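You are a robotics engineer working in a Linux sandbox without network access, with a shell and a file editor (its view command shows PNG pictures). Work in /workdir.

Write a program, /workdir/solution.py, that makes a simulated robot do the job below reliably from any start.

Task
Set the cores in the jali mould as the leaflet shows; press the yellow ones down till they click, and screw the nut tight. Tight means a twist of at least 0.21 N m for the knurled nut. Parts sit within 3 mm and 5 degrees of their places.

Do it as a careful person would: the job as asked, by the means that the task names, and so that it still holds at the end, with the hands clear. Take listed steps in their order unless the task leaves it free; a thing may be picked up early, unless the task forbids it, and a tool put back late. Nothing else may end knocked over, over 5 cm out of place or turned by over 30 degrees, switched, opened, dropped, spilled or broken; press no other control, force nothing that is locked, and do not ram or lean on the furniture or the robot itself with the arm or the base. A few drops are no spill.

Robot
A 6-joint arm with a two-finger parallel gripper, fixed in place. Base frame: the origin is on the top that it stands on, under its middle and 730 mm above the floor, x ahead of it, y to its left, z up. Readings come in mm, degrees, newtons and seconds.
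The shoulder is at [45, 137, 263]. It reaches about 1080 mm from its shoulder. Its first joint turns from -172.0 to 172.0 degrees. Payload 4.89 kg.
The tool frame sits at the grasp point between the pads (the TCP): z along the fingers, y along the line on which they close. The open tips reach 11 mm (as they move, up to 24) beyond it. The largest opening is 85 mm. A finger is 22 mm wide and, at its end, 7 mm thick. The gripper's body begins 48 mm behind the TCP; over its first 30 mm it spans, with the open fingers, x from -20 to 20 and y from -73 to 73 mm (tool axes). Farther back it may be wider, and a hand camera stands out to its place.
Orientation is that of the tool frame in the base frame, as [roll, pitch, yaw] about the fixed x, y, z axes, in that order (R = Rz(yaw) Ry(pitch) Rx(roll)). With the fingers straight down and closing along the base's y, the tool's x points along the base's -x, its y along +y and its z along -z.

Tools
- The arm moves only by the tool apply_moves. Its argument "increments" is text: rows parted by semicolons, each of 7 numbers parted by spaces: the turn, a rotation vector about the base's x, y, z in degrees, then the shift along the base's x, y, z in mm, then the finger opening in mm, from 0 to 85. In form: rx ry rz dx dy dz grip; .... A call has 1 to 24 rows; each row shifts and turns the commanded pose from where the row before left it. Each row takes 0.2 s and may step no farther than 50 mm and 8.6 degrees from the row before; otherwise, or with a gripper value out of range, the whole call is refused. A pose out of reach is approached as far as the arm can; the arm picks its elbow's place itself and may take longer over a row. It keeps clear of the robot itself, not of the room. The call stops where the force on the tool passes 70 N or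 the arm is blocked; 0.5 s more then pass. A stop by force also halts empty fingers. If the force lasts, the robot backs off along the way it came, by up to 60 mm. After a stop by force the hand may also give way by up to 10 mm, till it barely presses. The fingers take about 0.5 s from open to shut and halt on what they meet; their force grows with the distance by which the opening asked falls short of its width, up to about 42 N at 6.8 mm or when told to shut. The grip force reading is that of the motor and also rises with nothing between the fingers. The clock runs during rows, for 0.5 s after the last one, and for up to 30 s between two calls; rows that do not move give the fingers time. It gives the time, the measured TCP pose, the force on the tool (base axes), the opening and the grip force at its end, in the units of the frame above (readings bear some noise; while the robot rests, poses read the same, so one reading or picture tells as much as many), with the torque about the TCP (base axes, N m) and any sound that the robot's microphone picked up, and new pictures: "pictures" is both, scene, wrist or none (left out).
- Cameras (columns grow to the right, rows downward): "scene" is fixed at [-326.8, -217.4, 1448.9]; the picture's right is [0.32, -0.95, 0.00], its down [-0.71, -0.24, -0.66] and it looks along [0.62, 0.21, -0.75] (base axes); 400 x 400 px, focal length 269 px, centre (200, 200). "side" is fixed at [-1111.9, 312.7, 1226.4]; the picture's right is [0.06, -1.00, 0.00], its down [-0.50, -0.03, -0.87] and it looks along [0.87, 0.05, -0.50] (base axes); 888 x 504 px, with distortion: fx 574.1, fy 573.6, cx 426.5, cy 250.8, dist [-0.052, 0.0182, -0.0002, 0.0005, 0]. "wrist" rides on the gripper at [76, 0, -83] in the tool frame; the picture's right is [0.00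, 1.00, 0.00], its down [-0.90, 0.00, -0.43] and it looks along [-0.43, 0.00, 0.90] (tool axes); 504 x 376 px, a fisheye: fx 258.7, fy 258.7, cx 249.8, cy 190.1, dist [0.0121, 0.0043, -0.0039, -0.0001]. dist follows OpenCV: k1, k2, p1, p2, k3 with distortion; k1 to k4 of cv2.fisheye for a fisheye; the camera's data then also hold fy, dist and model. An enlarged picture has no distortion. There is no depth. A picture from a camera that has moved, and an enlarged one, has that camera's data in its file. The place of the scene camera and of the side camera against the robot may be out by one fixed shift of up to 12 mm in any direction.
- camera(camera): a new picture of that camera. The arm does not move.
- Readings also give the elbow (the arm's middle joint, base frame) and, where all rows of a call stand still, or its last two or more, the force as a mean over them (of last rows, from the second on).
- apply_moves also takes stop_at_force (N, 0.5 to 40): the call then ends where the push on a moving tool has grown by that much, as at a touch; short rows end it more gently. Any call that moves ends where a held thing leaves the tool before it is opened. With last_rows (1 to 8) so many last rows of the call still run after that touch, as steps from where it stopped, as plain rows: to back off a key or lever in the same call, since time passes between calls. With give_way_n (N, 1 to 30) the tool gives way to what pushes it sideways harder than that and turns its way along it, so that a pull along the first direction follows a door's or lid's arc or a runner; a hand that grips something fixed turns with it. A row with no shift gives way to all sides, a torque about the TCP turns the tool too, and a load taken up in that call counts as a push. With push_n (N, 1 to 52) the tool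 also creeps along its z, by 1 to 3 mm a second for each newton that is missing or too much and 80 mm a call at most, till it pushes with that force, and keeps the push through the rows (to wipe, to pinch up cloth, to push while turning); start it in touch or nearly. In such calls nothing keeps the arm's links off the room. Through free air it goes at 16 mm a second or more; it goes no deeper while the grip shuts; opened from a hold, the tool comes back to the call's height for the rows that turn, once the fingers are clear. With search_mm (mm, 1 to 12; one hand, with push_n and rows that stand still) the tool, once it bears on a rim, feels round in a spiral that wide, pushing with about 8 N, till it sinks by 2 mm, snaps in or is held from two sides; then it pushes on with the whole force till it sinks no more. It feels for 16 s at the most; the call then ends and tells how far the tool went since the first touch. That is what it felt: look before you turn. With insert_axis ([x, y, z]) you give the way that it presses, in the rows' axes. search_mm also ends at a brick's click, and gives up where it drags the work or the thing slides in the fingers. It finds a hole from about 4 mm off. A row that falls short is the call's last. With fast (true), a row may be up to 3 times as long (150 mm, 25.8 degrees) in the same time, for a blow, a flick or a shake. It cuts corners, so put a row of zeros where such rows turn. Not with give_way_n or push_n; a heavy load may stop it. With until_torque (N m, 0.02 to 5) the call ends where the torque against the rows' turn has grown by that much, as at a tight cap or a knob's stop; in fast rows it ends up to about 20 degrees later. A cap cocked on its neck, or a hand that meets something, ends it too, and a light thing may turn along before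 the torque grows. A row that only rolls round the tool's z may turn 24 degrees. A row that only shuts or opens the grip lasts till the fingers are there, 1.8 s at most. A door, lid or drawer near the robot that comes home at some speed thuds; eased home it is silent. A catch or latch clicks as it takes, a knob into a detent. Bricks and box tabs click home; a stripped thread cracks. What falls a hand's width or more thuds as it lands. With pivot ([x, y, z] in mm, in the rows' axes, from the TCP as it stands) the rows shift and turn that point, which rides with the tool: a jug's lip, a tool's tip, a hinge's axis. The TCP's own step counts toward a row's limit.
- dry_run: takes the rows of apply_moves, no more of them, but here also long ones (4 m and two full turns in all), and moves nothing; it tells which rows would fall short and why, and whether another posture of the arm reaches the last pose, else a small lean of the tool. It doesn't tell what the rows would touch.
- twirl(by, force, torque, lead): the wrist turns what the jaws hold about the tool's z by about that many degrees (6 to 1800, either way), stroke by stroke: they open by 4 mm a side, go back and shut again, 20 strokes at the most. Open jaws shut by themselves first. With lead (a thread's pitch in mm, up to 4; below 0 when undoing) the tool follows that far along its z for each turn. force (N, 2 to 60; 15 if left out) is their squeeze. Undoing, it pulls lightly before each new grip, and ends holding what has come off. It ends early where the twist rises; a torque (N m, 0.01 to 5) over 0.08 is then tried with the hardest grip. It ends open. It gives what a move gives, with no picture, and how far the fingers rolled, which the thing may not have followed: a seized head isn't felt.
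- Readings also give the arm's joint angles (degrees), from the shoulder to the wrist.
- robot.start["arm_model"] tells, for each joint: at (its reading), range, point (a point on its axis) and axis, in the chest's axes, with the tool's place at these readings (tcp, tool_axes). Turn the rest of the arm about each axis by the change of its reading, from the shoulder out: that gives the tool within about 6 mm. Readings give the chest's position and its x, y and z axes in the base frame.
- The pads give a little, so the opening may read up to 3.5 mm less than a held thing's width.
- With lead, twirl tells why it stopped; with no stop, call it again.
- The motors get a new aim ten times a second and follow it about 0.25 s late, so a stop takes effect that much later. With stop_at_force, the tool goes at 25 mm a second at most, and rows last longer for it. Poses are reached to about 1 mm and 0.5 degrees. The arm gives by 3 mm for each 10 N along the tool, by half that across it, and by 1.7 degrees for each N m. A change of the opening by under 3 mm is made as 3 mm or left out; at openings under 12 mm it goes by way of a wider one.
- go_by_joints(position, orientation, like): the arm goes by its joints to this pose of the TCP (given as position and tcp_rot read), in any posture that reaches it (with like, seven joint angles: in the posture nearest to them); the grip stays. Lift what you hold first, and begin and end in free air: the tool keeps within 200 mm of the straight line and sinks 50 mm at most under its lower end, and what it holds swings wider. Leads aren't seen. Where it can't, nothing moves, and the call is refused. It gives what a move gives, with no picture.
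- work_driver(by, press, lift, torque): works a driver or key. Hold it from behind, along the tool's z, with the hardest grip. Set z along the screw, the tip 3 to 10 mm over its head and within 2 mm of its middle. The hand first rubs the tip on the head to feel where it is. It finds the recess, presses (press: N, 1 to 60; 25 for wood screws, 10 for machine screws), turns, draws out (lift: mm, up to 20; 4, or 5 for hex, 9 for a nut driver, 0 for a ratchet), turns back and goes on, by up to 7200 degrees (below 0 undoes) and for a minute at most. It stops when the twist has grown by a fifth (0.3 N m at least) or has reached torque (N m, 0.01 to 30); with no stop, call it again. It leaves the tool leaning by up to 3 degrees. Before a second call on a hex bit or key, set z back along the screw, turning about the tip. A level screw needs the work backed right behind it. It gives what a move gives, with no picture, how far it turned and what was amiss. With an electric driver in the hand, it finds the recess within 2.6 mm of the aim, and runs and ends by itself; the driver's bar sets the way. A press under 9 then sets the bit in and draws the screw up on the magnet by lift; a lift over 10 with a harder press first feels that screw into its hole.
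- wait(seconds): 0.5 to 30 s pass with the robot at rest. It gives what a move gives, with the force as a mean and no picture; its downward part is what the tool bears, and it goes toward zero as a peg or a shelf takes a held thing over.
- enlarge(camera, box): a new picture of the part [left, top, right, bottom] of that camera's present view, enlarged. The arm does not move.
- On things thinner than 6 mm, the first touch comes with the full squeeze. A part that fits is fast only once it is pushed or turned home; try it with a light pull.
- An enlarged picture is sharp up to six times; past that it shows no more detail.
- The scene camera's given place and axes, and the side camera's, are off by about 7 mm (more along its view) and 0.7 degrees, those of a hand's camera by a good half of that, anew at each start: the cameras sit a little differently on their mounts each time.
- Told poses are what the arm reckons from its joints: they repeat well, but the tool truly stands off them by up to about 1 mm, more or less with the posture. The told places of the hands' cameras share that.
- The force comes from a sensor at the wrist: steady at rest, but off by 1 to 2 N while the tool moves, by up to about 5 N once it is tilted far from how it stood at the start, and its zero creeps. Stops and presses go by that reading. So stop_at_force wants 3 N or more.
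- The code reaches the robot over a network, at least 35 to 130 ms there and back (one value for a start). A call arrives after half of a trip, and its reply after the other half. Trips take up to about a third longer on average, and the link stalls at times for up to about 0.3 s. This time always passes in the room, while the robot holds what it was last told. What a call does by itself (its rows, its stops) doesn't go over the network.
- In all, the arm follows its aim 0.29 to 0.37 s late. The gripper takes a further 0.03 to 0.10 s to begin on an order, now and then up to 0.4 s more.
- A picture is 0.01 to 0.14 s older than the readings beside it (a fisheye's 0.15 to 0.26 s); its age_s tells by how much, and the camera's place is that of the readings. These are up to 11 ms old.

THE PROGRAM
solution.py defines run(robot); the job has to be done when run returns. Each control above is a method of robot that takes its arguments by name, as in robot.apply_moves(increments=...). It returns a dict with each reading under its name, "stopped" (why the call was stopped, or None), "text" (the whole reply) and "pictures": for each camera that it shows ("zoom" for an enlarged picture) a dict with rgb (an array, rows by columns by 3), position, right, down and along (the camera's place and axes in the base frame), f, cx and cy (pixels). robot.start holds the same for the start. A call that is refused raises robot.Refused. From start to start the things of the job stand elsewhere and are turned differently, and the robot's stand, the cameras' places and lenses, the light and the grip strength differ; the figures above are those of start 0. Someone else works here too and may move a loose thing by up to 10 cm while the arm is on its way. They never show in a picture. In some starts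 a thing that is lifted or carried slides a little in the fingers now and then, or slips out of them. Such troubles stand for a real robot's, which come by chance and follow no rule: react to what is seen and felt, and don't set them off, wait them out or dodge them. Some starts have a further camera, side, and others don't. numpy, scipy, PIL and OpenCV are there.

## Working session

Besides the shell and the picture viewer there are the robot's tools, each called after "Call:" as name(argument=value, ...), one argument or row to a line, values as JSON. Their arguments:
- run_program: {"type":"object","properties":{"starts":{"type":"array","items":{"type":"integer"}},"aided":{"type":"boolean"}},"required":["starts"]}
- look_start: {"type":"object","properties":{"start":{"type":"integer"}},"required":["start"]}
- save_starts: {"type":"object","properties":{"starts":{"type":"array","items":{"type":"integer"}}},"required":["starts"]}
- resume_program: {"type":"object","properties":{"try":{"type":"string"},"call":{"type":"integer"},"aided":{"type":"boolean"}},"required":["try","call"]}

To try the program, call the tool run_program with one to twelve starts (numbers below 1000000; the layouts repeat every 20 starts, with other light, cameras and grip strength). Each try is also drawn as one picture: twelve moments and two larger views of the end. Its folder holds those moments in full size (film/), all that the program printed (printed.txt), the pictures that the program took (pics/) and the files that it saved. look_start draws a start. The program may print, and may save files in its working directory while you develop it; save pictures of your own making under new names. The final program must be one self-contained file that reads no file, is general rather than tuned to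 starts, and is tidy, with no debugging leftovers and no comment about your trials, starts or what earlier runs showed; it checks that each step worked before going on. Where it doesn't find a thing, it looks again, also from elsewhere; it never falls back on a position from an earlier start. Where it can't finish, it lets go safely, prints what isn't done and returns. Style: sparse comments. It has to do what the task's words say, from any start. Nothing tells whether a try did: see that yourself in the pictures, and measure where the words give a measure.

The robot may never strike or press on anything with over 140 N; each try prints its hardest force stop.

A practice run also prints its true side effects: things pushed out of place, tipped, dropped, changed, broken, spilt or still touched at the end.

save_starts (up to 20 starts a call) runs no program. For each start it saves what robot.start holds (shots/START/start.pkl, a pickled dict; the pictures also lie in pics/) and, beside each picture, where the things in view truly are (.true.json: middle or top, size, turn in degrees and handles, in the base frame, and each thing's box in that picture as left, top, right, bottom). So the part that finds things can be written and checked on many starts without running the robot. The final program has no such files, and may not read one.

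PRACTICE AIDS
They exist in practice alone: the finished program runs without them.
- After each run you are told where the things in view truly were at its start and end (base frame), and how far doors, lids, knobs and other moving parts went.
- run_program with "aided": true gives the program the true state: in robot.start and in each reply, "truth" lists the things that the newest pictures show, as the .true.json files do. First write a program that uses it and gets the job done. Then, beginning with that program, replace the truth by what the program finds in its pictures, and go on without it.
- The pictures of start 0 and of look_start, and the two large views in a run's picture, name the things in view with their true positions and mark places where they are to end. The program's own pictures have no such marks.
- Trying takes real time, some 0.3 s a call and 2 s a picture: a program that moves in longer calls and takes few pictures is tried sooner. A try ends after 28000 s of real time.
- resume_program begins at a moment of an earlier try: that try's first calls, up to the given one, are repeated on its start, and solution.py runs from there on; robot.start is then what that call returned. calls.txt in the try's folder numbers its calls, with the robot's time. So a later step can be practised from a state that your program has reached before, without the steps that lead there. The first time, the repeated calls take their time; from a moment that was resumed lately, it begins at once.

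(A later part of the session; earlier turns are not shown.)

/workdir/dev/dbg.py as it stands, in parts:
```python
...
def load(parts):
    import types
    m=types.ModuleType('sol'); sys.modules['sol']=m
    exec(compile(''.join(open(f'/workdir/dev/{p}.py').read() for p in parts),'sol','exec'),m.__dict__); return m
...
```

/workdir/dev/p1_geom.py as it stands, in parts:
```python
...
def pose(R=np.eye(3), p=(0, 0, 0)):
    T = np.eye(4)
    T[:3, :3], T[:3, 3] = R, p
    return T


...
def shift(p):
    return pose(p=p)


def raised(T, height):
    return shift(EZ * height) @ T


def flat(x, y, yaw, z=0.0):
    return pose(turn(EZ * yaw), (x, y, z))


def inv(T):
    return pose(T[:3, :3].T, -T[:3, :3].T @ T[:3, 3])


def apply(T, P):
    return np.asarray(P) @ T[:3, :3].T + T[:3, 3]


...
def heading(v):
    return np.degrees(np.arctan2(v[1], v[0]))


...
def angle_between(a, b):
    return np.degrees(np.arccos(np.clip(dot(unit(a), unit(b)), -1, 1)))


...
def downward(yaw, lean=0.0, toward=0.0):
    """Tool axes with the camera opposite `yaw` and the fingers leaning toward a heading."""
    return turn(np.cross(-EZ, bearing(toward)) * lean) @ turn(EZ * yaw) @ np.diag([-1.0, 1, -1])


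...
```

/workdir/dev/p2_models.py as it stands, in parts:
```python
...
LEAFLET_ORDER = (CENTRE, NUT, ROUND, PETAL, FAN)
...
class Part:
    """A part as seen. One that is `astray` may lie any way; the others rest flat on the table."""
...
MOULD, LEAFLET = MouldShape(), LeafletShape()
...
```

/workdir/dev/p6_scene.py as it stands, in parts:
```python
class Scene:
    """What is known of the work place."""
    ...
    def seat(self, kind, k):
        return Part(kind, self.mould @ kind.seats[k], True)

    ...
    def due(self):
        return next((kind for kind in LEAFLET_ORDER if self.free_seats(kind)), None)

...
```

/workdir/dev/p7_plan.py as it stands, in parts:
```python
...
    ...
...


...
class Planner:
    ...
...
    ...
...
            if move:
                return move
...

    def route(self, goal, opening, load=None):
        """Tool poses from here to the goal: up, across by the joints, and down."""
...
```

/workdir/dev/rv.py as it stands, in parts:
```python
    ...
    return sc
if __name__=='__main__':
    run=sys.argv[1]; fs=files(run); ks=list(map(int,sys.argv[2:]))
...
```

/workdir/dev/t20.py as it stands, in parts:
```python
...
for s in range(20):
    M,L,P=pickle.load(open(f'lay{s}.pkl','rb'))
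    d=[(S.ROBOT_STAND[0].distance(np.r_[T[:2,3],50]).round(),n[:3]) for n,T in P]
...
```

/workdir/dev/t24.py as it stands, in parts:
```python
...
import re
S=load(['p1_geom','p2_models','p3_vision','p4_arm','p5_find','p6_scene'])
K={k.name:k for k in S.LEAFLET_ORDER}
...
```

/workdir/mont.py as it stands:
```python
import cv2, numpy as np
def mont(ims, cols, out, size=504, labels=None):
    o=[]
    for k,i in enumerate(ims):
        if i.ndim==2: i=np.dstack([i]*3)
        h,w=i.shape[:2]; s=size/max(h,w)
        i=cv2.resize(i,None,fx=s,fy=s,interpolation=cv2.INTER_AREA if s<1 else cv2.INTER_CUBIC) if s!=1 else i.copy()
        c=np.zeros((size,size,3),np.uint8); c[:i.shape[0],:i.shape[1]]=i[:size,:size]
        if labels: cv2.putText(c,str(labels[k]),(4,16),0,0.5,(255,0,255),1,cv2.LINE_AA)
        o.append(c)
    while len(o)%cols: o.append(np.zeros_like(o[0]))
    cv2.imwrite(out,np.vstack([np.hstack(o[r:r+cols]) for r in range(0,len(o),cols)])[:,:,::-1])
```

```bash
    def admit(self, views, guesses, least, in_hand=()):
        """Fits the guesses and keeps the best, in place of any poorer parts where it lies."""
        found = []
        for guess in guesses:
            covers = [*self.solids(*(p for p in self.loose if guess.overlaps(p.solids))), *in_hand]
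            found.append(fit_part(views, guess, 6 if guess.astray else min(6, 10 * views[0].pixel(guess.middle)), covers))
        found = [part for part in found if part.quality > least and self.possible(part)]
        if not found:
            return None
        best = max(found, key=lambda p: p.quality + 0.07 * p.blur * (p.pose[2, 2] > 0.9))
        rivals = [p for p in self.loose if best.overlaps(p.solids)]
        if any(p.quality >= best.quality for p in rivals):
            return None
        self.loose = [p for p in self.loose if p not in rivals] + [best]
        return best
E
python - <<'E'
s=open('/workdir/dev/p7_plan.py').read()
s=s.replace('''HOVER, TRAVEL_HEIGHT, SPARE_OPENING, AMPLE = 70.0, 66.0, 16, 10.0


@dataclass(eq=False)
class Grasp:
    """The tool's pose in a part's frame."""
    pose: np.ndarray
    width: int
    cost: float
''','''HOVER, TRAVEL_HEIGHT, AMPLE = 70.0, 66.0, 10.0


@dataclass(frozen=True)
class Style:
    """How the hand comes in: its spare opening, least gap, steepest lean and level run at the end."""
    spare: int
    gap: float
    lean: float
    run_in: float = 0.0

    def way_out(self, tools):
        return -self.run_in * unit(tools[..., :3, 2] * [1, 1, 0])


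ROOMY, CRAMPED, UNDERHAND = Style(16, 2, 66), Style(7, 0.3, 66), Style(9, 0.5, 80, 80)


@dataclass(eq=False)
class Grasp:
    """The tool's pose in a part's frame."""
    pose: np.ndarray
    width: int
    cost: float
    style: Style = ROOMY

    @property
    def opening(self):
        return self.width + self.style.spare
''')
a=s.index('def end_grasps'); b=s.index('def clearances')
s=s[:a]+'''def cross_grasps(place, axis, width, cost, depths=(5, 12)):
    """Grasps from all round a line on which the fingers close."""
    return [Grasp(pose(aligning(EY, axis) @ turn(EY * a) @ turn(EZ * flip), place) @ shift(EZ * (depth - tip_reach(width))),
                  width, cost + 3 * (depth < 8)) for a in range(0, 360, 15) for flip in (0, 180) for depth in depths]


def slab_grasps(y, width, wing):
    """Grasps of a petal or fan by its body: across its flanks, and from top to base beside the knob."""
    return ([g for z in (10, 20, 30) for g in cross_grasps((0, y, z), EY, width, 12)]
            + [g for x in (-wing, wing) for g in cross_grasps((x, 0, BODY / 2), EZ, 40, 18)])


GRASPS = {CENTRE: body_grasps(48, 0) + axial_grasps(26, BODY + 2, 4) + cross_grasps((0, 0, 26), EZ, 52, 8, (-3, 5)),
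          NUT: axial_grasps(29, 3.5, 0, 60, 30, 15) + cross_grasps((0, 0, 8), EZ, 16, 12, (0, 7))
          + [g for a in range(15, 180, 30) for g in cross_grasps((0, 0, 10.5), bearing(a), 29, 8, (4, 9))],
          ROUND: axial_grasps(14, BODY + 2, 0, 0) + axial_grasps(14, BODY + 2, 20) + body_grasps(24, 8)
          + cross_grasps((0, 0, 29), EZ, 58, 15, (1, 5)),
          PETAL: axial_grasps(14, BODY + 2, 0) + slab_grasps(0, 42, 26),
          FAN: axial_grasps(14, BODY + 2, 0) + slab_grasps(2, 28, 23)}


'''+s[b:]
a=s.index('class Planner'); b=s.index('    def route(')
s=s[:a]+'''class Planner:
    def __init__(self, scene, arm):
        self.scene, self.arm, self.failed = scene, arm, []

    def costs(self, tools, width, style, solids):
        """How awkward it is to come down to each tool pose; infinite where it cannot be done."""
        joints, lean = joints_at(tools), angle_between(tools[:, :3, 2], -EZ)
        room, way_out = joint_room(joints), style.way_out(tools)
        crowding, out = np.zeros(len(tools)), np.full(len(tools), np.inf)
        ok = np.flatnonzero((room > 0) & (lean < style.lean))
        stages = [(0, 0), (1, HOVER), (1, 20), (1, 45)] + [(s, 0) for s in (0.15, 0.35, 0.6, 1) if style.run_in]
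        for share, height in stages:
            if len(ok):
                there = raised(tools[ok], height)
                there[:, :3, 3] += share * way_out[ok]
                gap, low = clearances(there, width + style.spare, solids)
                crowding[ok] = np.maximum(3 * (AMPLE - gap), crowding[ok])
                ok = ok[(gap >= style.gap) & (low >= min(style.gap, 1.8))]
        turning = np.abs(joints - joints_at(self.arm.aim)) @ [0.03, 0.03, 0.03, 0.03, 0.03, 0.04]
        awkward = 0.1 * lean + lean ** 2 / 250 + 60 * np.abs(tools[:, 2, 1]) + 1.2 * np.maximum(15 - room, 0)
        out[ok] = (crowding + awkward + np.nan_to_num(turning))[ok]
        return out

    def grasps(self, part, style):
        """The feasible grasps of a part, cheapest first."""
        out = []
        for width, group in itertools.groupby(GRASPS[part.kind], lambda g: g.width):
            group = list(group)
            tools = part.pose @ np.array([g.pose for g in group])
            costs = self.costs(tools, width, style, self.scene.obstacles(part))
            ok = np.flatnonzero(np.isfinite(costs))
            if len(ok):
                free = clearances(tools[ok], width, [])[1] >= min(style.gap, 1.8)
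                for height in (0,) if style.run_in else (0, 10, 25):
                    free &= clearances(raised(tools[ok], height), width + style.spare, part.solids)[0] > 0.3
                camera_height = unit((tools[ok] @ [81, 0, -100, 1])[:, :3] + EZ * HOVER - part.middle)[:, 2]
                costs[ok] += 15 * (1 - camera_height)
                for k in ok[free]:
                    failures = sum(within(tools[k], T, 12, 25) for T in self.failed)
                    out.append((costs[k] + group[k].cost + 40 * failures, replace(group[k], style=style)))
        return sorted(out, key=lambda g: g[0])

    def spots(self, part):
        """Free places on the table within easy reach, nearest first."""
        table = Convex([(*p[:2], z) for p in self.scene.table_points for z in (-99, 99)])
        P = np.mgrid[-900:901:20, -900:901:20, 3:4].reshape(3, -1).T.astype(float)
        P = P[(np.abs(norm((P - SHOULDER)[:, :2]) - 570) < 210) & (table.distance(P) < -part.kind.radius / 2)]
        gaps = np.min([distance_to(self.scene.obstacles(part), P + EZ * z) for z in (0, 20)], 0) - part.kind.radius
        costs = 0.02 * norm(P - part.middle) + 0.01 * norm(P - self.scene.mould[:3, 3]) + 0.3 * np.maximum(45 - gaps, 0)
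        out = []
        for k in np.argsort(costs):
            if gaps[k] > 12 and len(out) < 10 and all(norm(P[k] - other) > 50 for _, other in out):
                out.append((costs[k], P[k]))
        return out

    def goals(self, part, moves):
        """Where a part might go if it is to be seated in so many moves: seat, upright, on its side, upside down."""
        kind = part.kind
        if moves == 1:
            seats = {k: self.scene.seat(kind, k) for k in self.scene.free_seats(kind)}
            return [Move(0.03 * norm(seat.middle - part.middle), seat.pose @ flat(0, 0, yaw), k)
                    for k, seat in seats.items() for yaw in range(0, 360, kind.period or 15)]
        rests = [flat(0, 0, yaw) @ T for T in kind.rests if round(T[2, 2]) == 3 - moves for yaw in range(0, 360, 20)]
        return [Move(cost, shift([*(spot - apply(T, kind.middle))[:2], 0]) @ T, None)
                for cost, spot in self.spots(part) for T in rests]

    def put(self, part, grasp, moves, goals):
        """The best of the goals for a part in this grasp from which the further moves can be made."""
        if not goals:
            return None
        kind, costs, poses = part.kind, np.array([g.cost for g in goals]), np.array([g.goal for g in goals])
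        if kind.period < 90 and moves == 3:
            across = grasp.pose[:3, 1] - EZ * grasp.pose[2, 1] + 0.3 * grasp.pose[:3, 0] * abs(grasp.pose[2, 1])
            roll = heading(across) - wrap(heading(across) + 15, kind.period or 1e-3)
            poses = np.concatenate([poses @ flat(0, 0, spin - roll) for spin in (0, 90, 180, 270)])
            goals, costs = goals * 4, np.tile(costs, 4)
        style = replace(ROOMY, lean=12 if moves == 1 else grasp.style.lean)
        costs = costs + self.costs(poses @ grasp.pose, grasp.width, style, self.scene.obstacles(part))
        for k in np.argsort(costs)[:6 if moves > 2 else 2]:
            if np.isfinite(costs[k]) and (moves == 1 or self.pick(Part(kind, poses[k]), moves - 1, ROOMY, part)):
                return Move(costs[k], poses[k], goals[k].seat, grasp)
        return None

    def pick(self, part, moves, style, standing_for=None):
        """The best first of so many moves that seat a part, or None."""
        with self.scene.without(standing_for):
            grasps, found = self.grasps(part, style), []
            if moves < 3:
                grasps = [g for g in grasps if angle_between(g[1].pose[:3, 2], -EZ) < (5, style.lean)[moves - 1]]
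            goals = self.goals(part, moves) if grasps else []
            for cost, grasp in grasps[:40]:
                move = self.put(part, grasp, moves, goals)
                if move:
                    found.append(replace(move, cost=move.cost + cost))
                if len(found) >= (1 if standing_for else 6):
                    break
        return min(found, key=lambda m: m.cost, default=None)

    def fewest_moves(self, kind):
        return 1 if kind is self.scene.due() else 2

    def first_grasp(self, parts):
        for style, moves, part in itertools.product((ROOMY, CRAMPED, UNDERHAND), (1, 2, 3, 4), parts):
            move = self.pick(part, moves, style) if moves >= self.fewest_moves(part.kind) else None
            if move:
                return part, move.grasp
        return None

    def next_grasp(self):
        """The part to take now and how: one that fell into the mould, one that is due, or one in their way."""
        scene = self.scene
        parts = [p for p in scene.loose if scene.in_mould(p)] or [p for p in scene.loose if p.kind is scene.due()]
        parts.sort(key=lambda p: norm(p.middle - self.arm.aim[:3, 3]))
        choice = self.first_grasp(parts)
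        for part, other in itertools.product(parts, scene.loose):
            if not choice and other not in parts and norm(other.middle - part.middle) < 200:
                with scene.without(other):
                    helps = self.first_grasp([part])
                choice = helps and self.first_grasp([other])
        if not choice:
            raise Trouble('no %s can be taken' % (parts[0].kind if parts else scene.due()).name)
        return choice

    def destination(self, part, grasp):
        for moves in range(self.fewest_moves(part.kind), 5):
            move = self.put(part, grasp, moves, self.goals(part, moves))
            if move:
                return move
        raise Trouble('there is no place for the %s' % part.kind.name)

'''+s[b:]
a=s.index('    def viewpoint(')
s=s[:a]+'''    def viewpoint(self, eye, target, distance, ray=None):
        """A handy tool pose from which the camera sees the target, along a ray if one is given."""
        axes = [downward(yaw, lean, heading(target - SHOULDER)) for yaw in range(0, 360, 30)
                for lean in ((0, 20, -20, 40, -40) if ray is None else (0,))]
        if ray is not None:
            axes = [aligning(R @ [-0.25, 0, 1], ray) @ R for R in axes]
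        tools = np.array([eye.facing(target, distance, R, -0.25) for R in axes])
        costs = self.costs(tools, 85 - ROOMY.spare, replace(ROOMY, gap=9), self.scene.obstacles())
        costs[clearances(tools, 85, [])[1] < TRAVEL_HEIGHT] = np.inf
        if np.isinf(costs.min()):
            raise Trouble('no place to look from')
        return tools[costs.argmin()]
'''
open('/workdir/dev/p7_plan.py','w').write(s)
E
cat > p8_job.py <<'E'


# ---------------------------------------------------------------- the job

STIFFNESS = 2.65
PITCH, TIGHT = 1.25, 0.3
PATIENCE = 12


class Job:
    def __init__(self, robot):
        self.robot, self.arm, self.scene = robot, Arm(robot), Scene()
        self.eye, self.planner = Eye(self.arm), Planner(self.scene, self.arm)
        self.kind = self.grasp = None
        self.tight = self.inspected = False

    # -------- moving

    @property
    def held(self):
        return Part(self.kind, self.arm.tool @ inv(self.grasp.pose), True)

    def holding(self):
        return bool(self.kind) and self.arm.width > self.grasp.width / 2

    def go(self, path, step, **options):
        """Goes through the poses. Returns whether it stopped at a touch."""
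        stopped = self.arm.move(path, step, **options)
        if self.kind and not self.holding():
            raise Trouble('the %s slipped out' % self.kind.name)
        if stopped and TOUCH not in stopped:
            raise Trouble(stopped)
        return bool(stopped)

    def glide(self, path, step=20, settle=3):
        self.go(path, step, settle=settle)
        if not within(self.arm.tool, self.arm.aim, 1.5, 1):
            self.arm.aim = self.arm.tool

    def creep(self, goal, step, force):
        return self.go([goal], step, stop_at_force=force)

    def rise(self, height=HOVER):
        self.glide([raised(self.arm.aim, max(0, height))])

    def travel(self, goal, opening=85):
        if self.kind:
            path = self.planner.route(goal, self.grasp.width, apply(inv(self.grasp.pose), self.kind.skin))
        else:
            path = self.planner.route(goal, max(opening, round(self.arm.width)))
            self.arm.opening = opening
        self.glide(path, 45)

    def open_hand(self):
        self.kind = None
        self.arm.set_opening(self.grasp.opening - 2 * (self.grasp.style is ROOMY), 2)

    # -------- finding the mould

    def covers(self):
        return [s for part in self.scene.parts() + ([self.held] if self.kind else []) for s in part.solids]

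    def scan_poses(self):
        here = raised(self.arm.aim, max(0, 400 - self.arm.aim[2, 3]))
        out = heading(here[:3, 3] - SHOULDER)
        return ([pose(downward(out + yaw), here[:3, 3]) for yaw in (0, 110, -110)]
                + [pose(downward(out + a), SHOULDER + 400 * bearing(out + a) + EZ * 170) for a in (-50, 50, -100, 100)])

    def sight_mould(self, view):
        scene = self.scene
        yaw = 42 if scene.mould is None else heading(scene.mould[:3, 0])
        fits = []
        for T in mould_guesses(view, yaw + np.arange(-42, 48, 6), scene.seated)[:3]:
            covers = [s for kind, k in scene.seated for s in Part(kind, T @ kind.seats[k]).solids]
            covers += self.held.solids if self.kind else []
            fits.append(fit_pose([view], MOULD, fit_pose([view], MOULD, T, 10, RESTING, covers)[0], 4, FREE, covers))
        T, quality, _ = max(fits, key=lambda f: f[1])
        note('sighted', quality, T[:3, 3])
        return flat(*T[:2, 3], heading(T[:3, 0])) if quality > 0.45 else None

    def find_mould(self, view):
        mould = self.sight_mould(view)
        self.rise(370 - self.arm.aim[2, 3])
        for tool in self.scan_poses():
            if mould is None:
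                with suppress(Trouble):
                    self.travel(tool)
                    mould = self.sight_mould(self.eye.wide())
        if mould is None:
            raise Trouble('the mould was not found')
        self.scene.set_mould(mould)

    def circle_mould(self, stations, wide=None):
        """Enlarged views of the mould from stations (yaw, lean, distance) that can be reached."""
        middle, views = self.scene.mould[:3, 3], []
        out = heading(middle - SHOULDER)
        for yaw, lean, distance in stations:
            with suppress(Trouble):
                self.travel(self.eye.facing(middle, distance, downward(out + yaw, lean, out), -0.2))
                views.append(self.eye.zoom(apply(self.scene.mould, MOULD.plate.corners)))
                if wide is not None:
                    wide.append(self.eye.wide())
        if not views:
            raise Trouble('the mould is out of reach')
        return views

    def find_leaflet(self, views):
        fits = [fit_pose(views, LEAFLET, T, 30, RESTING) for T in leaflet_guesses(views, self.scene.mould)[:5]]
        T, quality, seen = max(fits, key=lambda f: f[1])
        note('leaflet', quality, seen, T[:3, 3])
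        if quality > 0.7 and seen > 200:
            self.scene.leaflet = T

    def survey(self):
        scene, eye, wide = self.scene, self.eye, []
        self.find_mould(eye.wide())
        close = self.circle_mould([(yaw, 0, 470) for yaw in (-150, -60, 30, 120)], wide)
        scene.mould = eye.calibrate(close, fit_pose(close, MOULD, scene.mould, 15, RESTING)[0], wide)
        self.find_leaflet(wide)
        if scene.leaflet is None:
            close += self.circle_mould([(yaw, 0, 520) for yaw in (75, -15, -105)], wide)
            self.find_leaflet(wide)
        close += self.circle_mould([(95, 25, 300), (-15, 25, 300), (-125, 0, 240)])
        scene.mould = eye.calibrate(close, scene.mould, wide)
        note('mould', scene.mould[:3, 3], heading(scene.mould[:3, 0]), fit_pose(close, MOULD, scene.mould, 1, RESTING)[1], len(close))
        if len(close) < 3 or fit_pose(close, MOULD, scene.mould, 1, RESTING)[1] < 0.6:
            raise Trouble('the mould cannot be made out')
        eye.table_tint[:] = table_tint(wide, scene.mould)
        scene.notice(wide)
        self.locate()
        scene.table_points = [*apply(scene.mould, MOULD.plate.corners), *(p.middle for p in scene.loose)]

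    def check_mould(self, view):
        """Measures the mould anew if it is not where it was."""
        scene = self.scene
        T, quality, seen = fit_pose([view], MOULD, scene.mould, 3, RESTING, self.covers())
        note('mouldcheck', quality, seen, apart(T, scene.mould))
        if seen > 100 and (quality < 0.45 or not within(T, scene.mould, 3, 1.5)):
            self.rise(370 - self.arm.aim[2, 3])
            self.find_mould(self.eye.wide())
            views = self.circle_mould([(-100, 0, 330), (0, 0, 330), (100, 0, 330)])
            covers = self.covers() if not self.kind else [
                *self.covers(), *(s for v in views for s in Part(self.kind, v.tool @ inv(self.grasp.pose)).solids)]
            scene.set_mould(fit_pose(views, MOULD, scene.mould, 10, RESTING, covers)[0])
            raise Trouble('the mould has moved')

    # -------- finding parts

    def notice(self, view):
        return self.scene.notice([view], self.held.solids if self.kind else ())

    def views_around(self, place, half, slants=(33, 52)):
        """Up to four enlarged views of a place from different sides."""
        views, out = [], heading(place - SHOULDER)
        rays = [unit(bearing(out + a + 45 * k) * np.tan(np.radians(slant)) - EZ)
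                for k, slant in enumerate((*slants, *slants[::-1])) for a in (0, 90, 180, 270)]
        for ray in rays:
            eye = place - 2.4 * half * ray
            blocked = any(s.hides(apply(inv(T), [place]), apply(inv(T), eye))[0] for T, s in self.scene.fixtures())
            if len(views) < 4 and not blocked:
                with suppress(Trouble):
                    self.travel(self.planner.viewpoint(self.eye, place, 2.4 * half, ray))
                    views.append(self.eye.zoom(place + 0.8 * half * unit(NEIGHBOURS), 0))
        if len(views) < 2:
            raise Trouble('a place cannot be seen from two sides')
        return views

    def study(self, place, half=95, hints=(), slants=(33, 52)):
        place = np.array([*place[:2], 30])
        views = self.views_around(place, half, slants)
        note('study', place, half, len(views))
        self.scene.make_out(views, place, half, hints)
        note('studied', [(p.kind.name, p.middle.round(1), p.pose[:3, 2].round(2), round(float(p.quality), 2)) for p in self.scene.loose if p.astray])

    def look_over(self, place, visited):
        """Looks at a place from above, and more closely at what may be a missing part."""
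        scene = self.scene
        self.travel(self.planner.viewpoint(self.eye, place, 360))
        unexplained = self.notice(self.eye.wide())
        for kinds, spot in sorted(unexplained, key=lambda u: norm(u[1] - place))[:4]:
            if set(kinds) & set(scene.missing()) and all(norm(spot - other) > 50 for other in visited):
                visited.append(spot)
                if norm(spot - place) > 150:
                    self.look_over(spot, [p for p in visited if p is not spot] + [place])
                else:
                    self.study(spot)

    def locate(self):
        """Searches, first where a part was lost, till every part is accounted for."""
        scene, middle, visited = self.scene, self.scene.mould[:3, 3], []
        near, out = scene.lost_at, heading(middle - SHOULDER)
        searches = []
        if near is not None:
            near = near * [1, 1, 0]
            searches += [partial(self.look_over, near, visited), partial(self.study, near, 150, (), (50, 33)),
                         partial(self.look_over, middle, visited), partial(self.study, middle, 150)]
        searches += [partial(self.look_over, middle + reach * bearing(out + a), visited)
                     for reach in (330, 560) for a in (0, -45, 45, 90, 135, 180, -135, -90)]
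        for search in searches:
            if scene.missing():
                with suppress(Trouble):
                    search()
        scene.lost_at = None

    def examine(self, part):
        """Looks closely at a loose part. Returns it as it lies now, or None if it is not as it seemed."""
        scene = self.scene
        self.notice(self.eye.wide())
        if part not in scene.loose:
            return None
        view, covers = self.eye.zoom(part.corners, 12), scene.solids(part)
        if colouring([view], part, covers)[0] < 0.4 or (part.astray and self.still_there(view, part)):
            return part
        scene.forget(part)
        ground = view.eye + (part.middle - view.eye) * view.eye[2] / (view.eye - part.middle)[2]
        kinds = next(kinds for kinds in LOOK_ALIKES if part.kind in kinds)
        found = scene.admit([view], [part] * (not part.astray) + resting_guesses(view, kinds, ground, covers), 0.72)
        if not found:
            self.study(part.middle, hints=[part])
        return found

    def still_there(self, view, part):
        covers = self.scene.solids(part)
        seen = fit_part([view], part, 3, covers)
        note('there', seen.quality, colouring([view], part, covers), norm(view.project(seen.corners) - view.project(part.corners)).max() * seen.blur)
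        return colouring([view], part, covers)[0] < 0.4 or (
            seen.quality > 0.4 and norm(view.project(seen.corners) - view.project(part.corners)).max() * seen.blur < 3)

    # -------- taking a part

    def take(self):
        scene, fresh = self.scene, None
        for _ in range(8):
            if scene.lost_at is not None or all(p.kind is not scene.due() for p in scene.loose):
                self.locate()
            part, grasp = self.planner.next_grasp()
            tool = part.pose @ grasp.pose
            hover = shift(grasp.style.way_out(tool)) @ raised(tool, HOVER)
            if part is fresh and within(hover, self.arm.aim, 15, 20):
                return self.lift(part, grasp)
            self.travel(hover, grasp.opening)
            fresh = self.examine(part)
            note('examined', part.kind.name, part.middle, fresh and (fresh.middle, fresh.quality), grasp.width, grasp.style.spare)
        raise Trouble('no %s can be made out' % scene.due().name)

    def lift(self, part, grasp):
        arm, tool = self.arm, part.pose @ grasp.pose
        way_out = shift(grasp.style.way_out(tool))
        self.grasp, arm.opening = grasp, grasp.opening
        self.glide([way_out @ raised(tool, HOVER - 10)], settle=0)
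        try:
            if self.creep(way_out @ tool, 5, 6) or (grasp.style.run_in and self.creep(tool, 5, 6)):
                raise Trouble('the fingers touched something on the way to a %s' % part.kind.name)
            self.grip(part)
            if part.astray and self.creep(raised(arm.aim, 4 if grasp.style.run_in else 30), 4, 18):
                raise Trouble('the %s is stuck' % part.kind.name)
        except Trouble:
            self.planner.failed.append(tool)
            self.scene.lost_at = part.middle
            self.open_hand()
            raise
        finally:
            if grasp.style.run_in:
                self.go([raised(arm.aim, 2), way_out @ raised(arm.aim, 2)], 8)
        self.rise(tool[2, 3] + HOVER - arm.aim[2, 3])

    def grip(self, part):
        """Closes the fingers on a part and measures how it lies in them."""
        arm, grasp, tool = self.arm, self.grasp, part.pose @ self.grasp.pose
        arm.move([], settle=1)
        if not self.still_there(self.eye.zoom(part.corners, 12), part):
            raise Trouble('the %s has moved' % part.kind.name)
        arm.set_opening(0, 2)
        note('gripped', arm.width, grasp.width, arm.tool[:3, 3] - tool[:3, 3], arm.force)
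        if not -4 < arm.width - grasp.width < 2.5:
            raise Trouble('the fingers did not close on the %s' % part.kind.name)
        view = self.eye.zoom(part.corners, 10)
        centred = replace(part, pose=shift(tool[:3, 1] * dot(tool[:3, 1], (view.tool - tool)[:3, 3])) @ part.pose)
        seen = centred if part.astray else fit_part([view], centred, 3, self.scene.solids(part))
        note('shut', seen.quality, (seen.pose - centred.pose)[:3, 3], turn_of(inv(centred.pose) @ seen.pose))
        self.scene.loose.remove(part)
        self.kind = part.kind
        self.grasp = replace(grasp, pose=inv((seen if seen.quality > 0.6 else centred).pose) @ view.tool)

    def check_grip(self):
        """Measures how the part lies in the fingers. Returns whether it has slid."""
        part, covers = self.held, self.scene.solids()
        view = self.eye.zoom(part.corners, 14)
        x, y, z = view.tool[:3, :3].T
        spin = part.pose[:3, 2] * bool(self.kind.period)
        sliding = np.array([[*x, 0, 0, 0], [*y, 0, 0, 0], [*z, 0, 0, 0], [0, 0, 0, *y], [0, 0, 0, *spin]])
        pad = view.tool @ shift(EZ * (tip_reach(self.grasp.width) - 6))
        best = fit_part([view], part, 4, covers, sliding)
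        for tilts, freedom in (((0, -12, 12), sliding), ((0, -25, 25, -45, 45), FREE)):
            if best.quality < 0.75:
                guesses = [raised(pad @ pose(turn(EY * tilt)) @ inv(pad) @ part.pose, -drop)
                           for drop in (0, 5, 10) for tilt in tilts]
                fits = [fit_part([view], replace(part, pose=T), 5, covers, freedom) for T in guesses]
                best = max([best, *fits], key=lambda p: p.quality - 0.05 * (p is not best))
        if best.quality < 0.45:
            raise Trouble('the %s cannot be made out in the fingers' % self.kind.name)

        # One view tells the distance poorly, and parts slide along the fingers rather than across them.
        ray = unit(best.middle - view.eye)
        seen = shift(-ray * np.clip(dot(best.middle - part.middle, x) / dot(ray, x), -2.5, 2.5)) @ best.pose
        slid = norm(apply(seen, self.kind.corners) - part.corners).max() > 1.3
        note('grip', self.kind.name, best.quality, slid, view.tool[:3, :3].T @ (apply(seen, self.kind.middle) - part.middle), turn_of(inv(part.pose) @ seen))
        if slid:
            self.grasp = replace(self.grasp, pose=inv(seen) @ view.tool)
        return slid

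    # -------- putting it down

    def entry(self):
        return STUD_TOP if self.kind in (CENTRE, NUT) else PIN_TOP

    def deliver(self):
        move = self.planner.destination(self.held, self.grasp)
        height = HOVER if move.seat is None else max(HOVER + FLOOR, self.entry() + 14) - move.goal[2, 3]
        self.travel(raised(move.goal @ self.grasp.pose, height))
        self.check_grip()
        view = self.eye.wide()
        if move.seat is not None:
            self.check_mould(view)
        self.notice(view)
        tool = move.goal @ self.grasp.pose
        free = np.isfinite(self.planner.costs(tool[None], self.grasp.width, replace(CRAMPED, lean=85), self.scene.obstacles()))
        taken = distance_to([s for p in self.scene.loose for s in p.solids], apply(move.goal, self.kind.skin)).min() < 5
        if taken or not free or not within(raised(tool, height), self.arm.aim, 25, 15):
            raise Trouble('the %s cannot go where it was meant to' % self.kind.name)
        self.glide([raised(tool, height - 5)], settle=0)
        if move.seat is None:
            self.stand(move.goal)
        else:
            self.seat(move)

    def touch_down(self, tool):
        if not self.creep(raised(tool, 12), 5, 6):
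            self.creep(raised(tool, -8), 1.5, 3)
        self.go([], 1, settle=1)

    def stand(self, goal):
        self.touch_down(goal @ self.grasp.pose)
        if self.held.pose[2, 3] - goal[2, 3] > 3:
            self.check_grip()
        part = self.held
        height = part.pose[2, 3] - goal[2, 3]
        note('stood', height, self.arm.force)
        if height > 5:
            raise Trouble('the %s met something above the table' % self.kind.name)
        self.open_hand()
        self.scene.loose.append(Part(part.kind, shift([*(part.pose - goal)[:2, 3], 0]) @ goal))
        self.rise()

    def put_away(self):
        """Lays the held part on a free place on the table, however it lies in the fingers."""
        part = self.held
        for _, spot in self.planner.spots(part):
            swing = pose(turn(EZ * (heading(spot - SHOULDER) - heading(part.middle - SHOULDER))))
            turned = replace(part, pose=swing @ part.pose)
            tool = shift([*(spot - turned.middle)[:2], -turned.corners[:, 2].min()]) @ swing @ self.arm.tool
            if np.isfinite(self.planner.costs(tool[None], self.grasp.width, replace(CRAMPED, lean=85), self.scene.obstacles())):
                self.travel(raised(tool, HOVER + 20))
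                self.touch_down(tool)
                self.open_hand()
                self.scene.lost_at = spot
                return self.rise(HOVER + 20)
        raise Trouble('there is no place to lay the %s' % self.kind.name)

    def seat(self, move):
        kind = self.kind
        self.insert(move.goal)
        if kind is ROUND:
            self.press()
        self.open_hand()
        part = self.scene.seated[kind, move.seat] = self.scene.seat(kind, move.seat)
        if kind is not NUT:
            self.rise()
            self.confirm((kind, move.seat), self.eye.zoom(part.corners, 10))

    def insert(self, goal):
        """Slides the held part down its pins, feeling for them where it catches."""
        arm, allowance = self.arm, {NUT: 11, ROUND: 4}.get(self.kind, 2.5)

        def is_down():
            touched = self.creep(raised(arm.aim, goal[2, 3] - self.held.pose[2, 3] - 5), 2, 5)
            self.go([], 1, settle=2)
            if self.held.pose[2, 3] - goal[2, 3] > allowance:
                self.check_grip()
            note('insert', touched, self.held.pose[2, 3] - goal[2, 3], (self.held.pose - goal)[:2, 3], arm.force)
            return touched and self.held.pose[2, 3] - goal[2, 3] < allowance

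        for _ in range(4):
            above = raised(goal @ self.grasp.pose, self.entry() + 9 - goal[2, 3])
            if arm.aim[2, 3] < above[2, 3]:
                self.rise(above[2, 3] - arm.aim[2, 3])
            touched = self.creep(above, 5, 6)
            self.go([], 1, settle=1)
            if self.check_grip():
                continue
            if touched:
                raise Trouble('the %s met something above its seat' % self.kind.name)
            if norm((arm.tool - above)[:2, 3]) > 0.9:
                arm.aim = arm.tool
                self.glide([above], settle=1)
            grasp = self.grasp
            if is_down():
                return
            if self.grasp is grasp:
                self.check_mould(self.eye.wide())
                arm.feel(8, 2)
                if is_down():
                    return
        raise Trouble('the %s does not go down' % self.kind.name)

    def press(self):
        arm, start = self.arm, self.arm.aim
        arm.clicked = False
        for force in (18, 26, 34):
            if not arm.clicked:
                self.go([raised(start, -force / STIFFNESS)], 2, settle=2)
                note('press', arm.force, arm.tool[2, 3] - start[2, 3], arm.clicked)
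        self.go([raised(start, min(0, arm.tool[2, 3] - start[2, 3]) - 0.3)], 3, settle=1)
        if not arm.clicked:
            raise Trouble('the yellow core did not click')

    def confirm(self, seat, view):
        """Keeps a part on the list of the seated ones only if it is seen to be down."""
        scene, part = self.scene, self.scene.seated[seat]

        def sits(views):
            seen = fit_part(views, part, 3, scene.solids(part))
            off, tilt = norm(seen.middle - part.middle), angle_between(seen.pose[:3, 2], EZ)
            note('seated', part.kind.name, seen.quality, seen.middle - part.middle, tilt)
            return seen.quality > 0.4 and off < 2.8 and tilt < 4.5

        if not sits([view]):
            views = self.views_around(part.middle, 95, (25, 40))
            if not sits(views):
                del scene.seated[seat]
                scene.lost_at = part.middle
                scene.make_out(views, part.middle, 95, [part])
                raise Trouble('a %s is not down' % part.kind.name)

    # -------- the nut

    def nut_gap(self):
        """How far the nut on the stud is above its seat."""
        scene, nut = self.scene, self.scene.seated[NUT, 0]
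        view = self.eye.zoom(apply(raised(nut.pose, 4), NUT.corners), 14)
        fits = [fit_part([view], replace(nut, pose=nut.pose @ flat(0, 0, yaw, gap)), 3, ())
                for gap in (0, 4, 8) for yaw in (0, 15)]
        seen = max(fits, key=lambda p: p.quality)
        ray = (seen.middle - view.eye) * [1, 1, 0]
        gap = view.eye[2] + (seen.middle - view.eye)[2] * dot(nut.middle - view.eye, ray) / dot(ray, ray) - nut.middle[2]
        note('nut', seen.quality, seen.middle - nut.middle, gap)
        if seen.quality < 0.4 or norm((seen.middle - nut.middle)[:2]) > 4:
            if colouring([view], replace(nut, pose=raised(nut.pose, 4)), ())[1] < 0.5:
                del scene.seated[NUT, 0]
                scene.lost_at = nut.middle
            raise Trouble('the nut is not seen on the stud')
        return (seen.middle - nut.middle)[2]

    def at_nut(self, gap):
        place = self.scene.seated[NUT, 0].pose[:3, 3] + EZ * (max(gap, 0) + 5 + tip_reach(29))
        return pose(downward(heading(-self.arm.aim[:3, 0])), place)

    def screw(self):
        arm = self.arm
        if not within(self.at_nut(7), arm.aim, 12, 15):
            self.travel(raised(self.at_nut(7), 40), 45)
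        gap = self.nut_gap()
        for _ in range(8):
            arm.opening = 45
            if self.creep(self.at_nut(gap), 5, 8):
                raise Trouble('the fingers touched something at the nut')
            stiff = arm.twirl(1800, torque=TIGHT, lead=PITCH)
            gap = self.nut_gap()
            if stiff and gap > 3:
                arm.twirl(-720, lead=-PITCH)
                arm.set_opening(45, 2)
                gap = self.nut_gap()
            elif stiff and self.tighten():
                self.tight = True
                return self.rise()
        raise Trouble('the nut does not get tight')

    def tighten(self):
        """Turns the nut on with the hardest grip. Returns whether the wrist felt it to be tight."""
        arm, tool, twists = self.arm, self.at_nut(0), []
        arm.opening = 45
        self.glide([tool], settle=2)
        zero = arm.reply['torque'][2]
        arm.set_opening(0, 2)
        for k in range(1, 16):
            self.go([tool @ flat(0, 0, 1.2 * k)], 5, settle=1)
            twists.append(arm.reply['torque'][2] - zero)
            if len(twists) >= 4 and np.mean(twists[-4:]) > TIGHT + 0.05:
                break
        note('tighten', np.array(twists), arm.width)
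        arm.set_opening(45, 2)
        return np.convolve(twists, np.full(4, 0.25), 'valid').max() > TIGHT - 0.02

    # -------- the whole

    def inspect(self):
        scene = self.scene
        self.travel(self.planner.viewpoint(self.eye, scene.mould[:3, 3], 330))
        view = self.eye.zoom(apply(raised(scene.mould, 20), MOULD.plate.corners))
        for seat in [seat for seat in scene.seated if seat[0] not in (CENTRE, NUT)]:
            self.confirm(seat, view)
        self.inspected = True

    def step(self):
        if not self.scene.table_points:
            self.survey()
        elif (NUT, 0) in self.scene.seated and not self.tight:
            self.screw()
        elif self.kind:
            self.deliver()
        elif self.scene.due():
            self.take()
        else:
            self.inspect()

    def recover(self, afresh):
        """Gets the hand clear after a failed step; with `afresh` a held part is laid down."""
        arm = self.arm
        if self.holding():
            self.rise(HOVER + 20 - self.held.corners[:, 2].min())
            if afresh:
                self.put_away()
            return
        if self.kind:
            self.scene.lost_at, self.kind = arm.tool[:3, 3], None
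        arm.set_opening(max(arm.opening, arm.width + 7, 20), 2)
        self.rise(2 * HOVER - arm.tool[2, 3])

    def work(self):
        """Returns the last trouble if the job had to be given up."""
        setbacks, most, last = 0, 0, None
        while not self.inspected and setbacks < PATIENCE:
            try:
                self.step()
                setbacks += 0.3
            except (Trouble, self.robot.Refused) as trouble:
                note('TROUBLE', trouble, self.arm.tool[:3, 3], self.arm.width)
                setbacks, last = setbacks + 1, trouble
                self.troubles_in_hand = self.troubles_in_hand + 1 if self.holding() else 0
                with suppress(Trouble, self.robot.Refused):
                    self.recover(self.troubles_in_hand > 2)
            if len(self.scene.seated) > most:
                setbacks, most = 0, len(self.scene.seated)
        return last

    troubles_in_hand = 0

    def left_to_do(self):
        jobs = ['seat %d x %s' % (len(self.scene.free_seats(k)), k.name) for k in LEAFLET_ORDER if self.scene.free_seats(k)]
        return jobs + ['tighten the nut'] * (not self.tight) + ['inspect the mould']


def run(robot):
    job = Job(robot)
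    trouble = job.work()
    if not job.inspected:
        with suppress(Trouble, robot.Refused):
            job.recover(True)
        print('Not done: %s. Last trouble: %s' % (', '.join(job.left_to_do()), trouble))
E
python - <<'E'
s=open('/workdir/dev/p1_geom.py').read()
s=s.replace("from functools import lru_cache","from functools import lru_cache, partial")
open('/workdir/dev/p1_geom.py','w').write(s)
s=open('/workdir/dev/p4_arm.py').read()
s=s.replace('''    def set_opening(''','''    def twirl(self, by, **options):
        """Turns what is between the fingers, stroke by stroke. Returns whether it got stiff."""
        self.read(self.robot.twirl(by=by, force=15, **options))
        self.aim = self.tool
        note('twirl', self.tool[:3, 3], self.reply['stopped'], self.reply.get('fingers rolled'), self.width)
        return bool(self.reply['stopped'])

    def set_opening(''')
open('/workdir/dev/p4_arm.py','w').write(s)
s=open('/workdir/dev/p5_find.py').read()
s=s.replace("def mould_guesses(view, yaws=range(0, 90, 6), taken=()):","def mould_guesses(view, yaws, taken):")
open('/workdir/dev/p5_find.py','w').write(s)
s=open('/workdir/dev/d_log.py').read()
s=s.replace("(p.kind.name, p.pose, p.quality, p.blur)","(p.kind.name, p.pose, p.quality, p.blur, p.astray)")
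open('/workdir/dev/d_log.py','w').write(s)
s=open('/workdir/dev/rv.py').read()
s=s.replace("sc.loose=[S.Part(K[n],T,q,b) for n,T,q,b in m['loose']]; sc.seated=[(K[n],i) for n,i in m['seated']]","sc.loose=[S.Part(K[l[0]],l[1],len(l)>4 and l[4],l[2],l[3]) for l in m['loose']]; sc.seated={(K[n],i):sc.seat(K[n],i) for n,i in m['seated']}")
open('/workdir/dev/rv.py','w').write(s)
E
sh build.sh d_log.py; python -c "import mujoco" ; python -c "import pybullet"; python -m pyflakes ../solution.py | head
```

```text
1968 ../solution.pyTraceback (most recent call last):
  File "<string>", line 1, in <module>
    import pybullet
ModuleNotFoundError: No module named 'pybullet'
python3.13: No module named pyflakes
```

```bash
cd /workdir/dev; cat > t25.py <<'E'
from dbg import *
import time
S=load(['p1_geom','p2_models','p3_vision','p4_arm','p5_find','p6_scene','p7_plan'])
K={k.name:k for k in S.LEAFLET_ORDER}
def scene(s):
    M,L,P=pickle.load(open(f'lay{s}.pkl','rb')); sc=S.Scene(); sc.mould=M; sc.leaflet=L; sc.loose=[S.Part(K[n],T) for n,T in P]
    sc.table_points=[*S.apply(M,S.MOULD.plate.corners),*(p.middle for p in sc.loose)]
    return sc
class A: pass
def planner(sc):
    arm=A(); arm.aim=S.pose(S.downward(S.heading(sc.mould[:3,3])),sc.mould[:3,3]+[0,0,250]); return S.Planner(sc,arm)
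def one(pl,out):
    sc,arm=pl.scene,pl.arm
    p,g=pl.next_grasp(); G=p.pose@g.pose; h=S.shift(g.style.way_out(G))@S.raised(G,70)
    pl.route(h,g.opening); arm.aim=h; sc.loose.remove(p); held=S.Part(p.kind,h@S.inv(g.pose),True)
    m=pl.destination(held,g); G2=m.goal@g.pose
    h=S.raised(G2,70 if m.seat is None else max(74,(74 if p.kind in (S.CENTRE,S.NUT) else 24)+14)-m.goal[2,3])
    pl.route(h,g.width,S.apply(S.inv(g.pose),p.kind.skin)); arm.aim=S.raised(G2,70)
    if m.seat is not None: sc.seated[p.kind,m.seat]=sc.seat(p.kind,m.seat); out.append(p.kind.name[0].upper()+('' if g.style is S.ROOMY else '!%d'%g.style.spare))
    else: sc.loose.append(S.Part(p.kind,m.goal)); out.append('%s(%d,%d,w%d%s)'%(p.kind.name[0],S.angle_between(G[:3,2],-S.EZ).round(),S.angle_between(G2[:3,2],-S.EZ).round(),g.width,'' if g.style is S.ROOMY else '!%d'%g.style.spare))
    return m
if __name__=='__main__':
  if sys.argv[1]=='rests':
    for kind in S.LEAFLET_ORDER:
      for rest in kind.rests:
        for xy in ((750,-150),(950,-330),(250,-300),(130,-74),(100,-190)):
          sc=scene(0); sc.loose=[S.Part(kind,S.flat(*xy,37)@rest)]
          for k in S.LEAFLET_ORDER[:S.LEAFLET_ORDER.index(kind)]:
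              for i in range(len(k.seats)): sc.seated[k,i]=sc.seat(k,i)
          pl=planner(sc); out=[]; t=time.time()
          try:
              for _ in range(6):
                  if one(pl,out).seat is not None: break
          except S.Trouble as e: out.append('FAIL '+str(e))
          print(kind.name,rest[2,:3].round(),xy,round(time.time()-t,1),' '.join(out),flush=True)
  else:
   for s in map(int,sys.argv[1:]):
    sc=scene(s); pl=planner(sc); t=time.time(); out=[]
    try:
        while sc.due() and len(out)<50: one(pl,out)
    except S.Trouble as e: out.append('FAIL '+str(e))
    print(s,round(time.time()-t),'s',len(out),' '.join(o for o in out if len(o)>1 and 'y(4' not in o and 'y(3' not in o),flush=True)
E
(timeout 550 python t25.py rests > /tmp/a.txt 2>&1 &  timeout 550 python t25.py $(seq 0 19) > /tmp/b.txt 2>&1; wait); cut -c1-170 /tmp/a.txt; cut -c1-200 /tmp/b.txt
```

```text
centre core [0. 0. 1.] (750, -150) 1.1 C
centre core [0. 0. 1.] (950, -330) 8.0 c(15,15,w48) C
centre core [0. 0. 1.] (250, -300) 1.1 C
centre core [0. 0. 1.] (130, -74) 6.4 c(60,60,w48!9) C
centre core [0. 0. 1.] (100, -190) 5.0 c(60,60,w48!9) C
centre core [0. 1. 0.] (750, -150) 9.0 c(45,45,w48) C
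centre core [0. 1. 0.] (950, -330) 22.1 c(15,15,w48) c(30,60,w26) C
centre core [0. 1. 0.] (250, -300) 9.5 c(45,45,w48) C
centre core [0. 1. 0.] (130, -74) 9.9 c(64,30,w26!9) C
centre core [0. 1. 0.] (100, -190) 11.1 c(45,45,w26!9) C
centre core [ 0.  0. -1.] (750, -150) 378.5 FAIL no centre core can be taken
centre core [ 0.  0. -1.] (950, -330) 23.5 c(30,60,w48) c(30,60,w48) C
centre core [ 0.  0. -1.] (250, -300) 21.3 c(45,45,w48) c(45,45,w48) C
centre core [ 0.  0. -1.] (130, -74) 20.8 c(75,15,w48!9) c(45,45,w48) C
centre core [ 0.  0. -1.] (100, -190) 19.2 c(75,15,w48!9) c(45,45,w48) C
knurled nut [0. 0. 1.] (750, -150) 0.6 K
0 60 s 19 c(15,15,w48)
1 71 s 20 k(15,15,w29) y(0,0,w24)
2 99 s 21 y(0,0,w24) y(0,0,w24)
3 97 s 23 k(30,30,w29) y(0,0,w24) p(15,15,w14) p(15,15,w14) f(30,30,w14)
4 93 s 23 y(15,15,w24) y(15,0,w58) p(15,15,w14) f(30,30,w14) f(30,30,w14)
5 58 s 19 y(15,15,w24)
```

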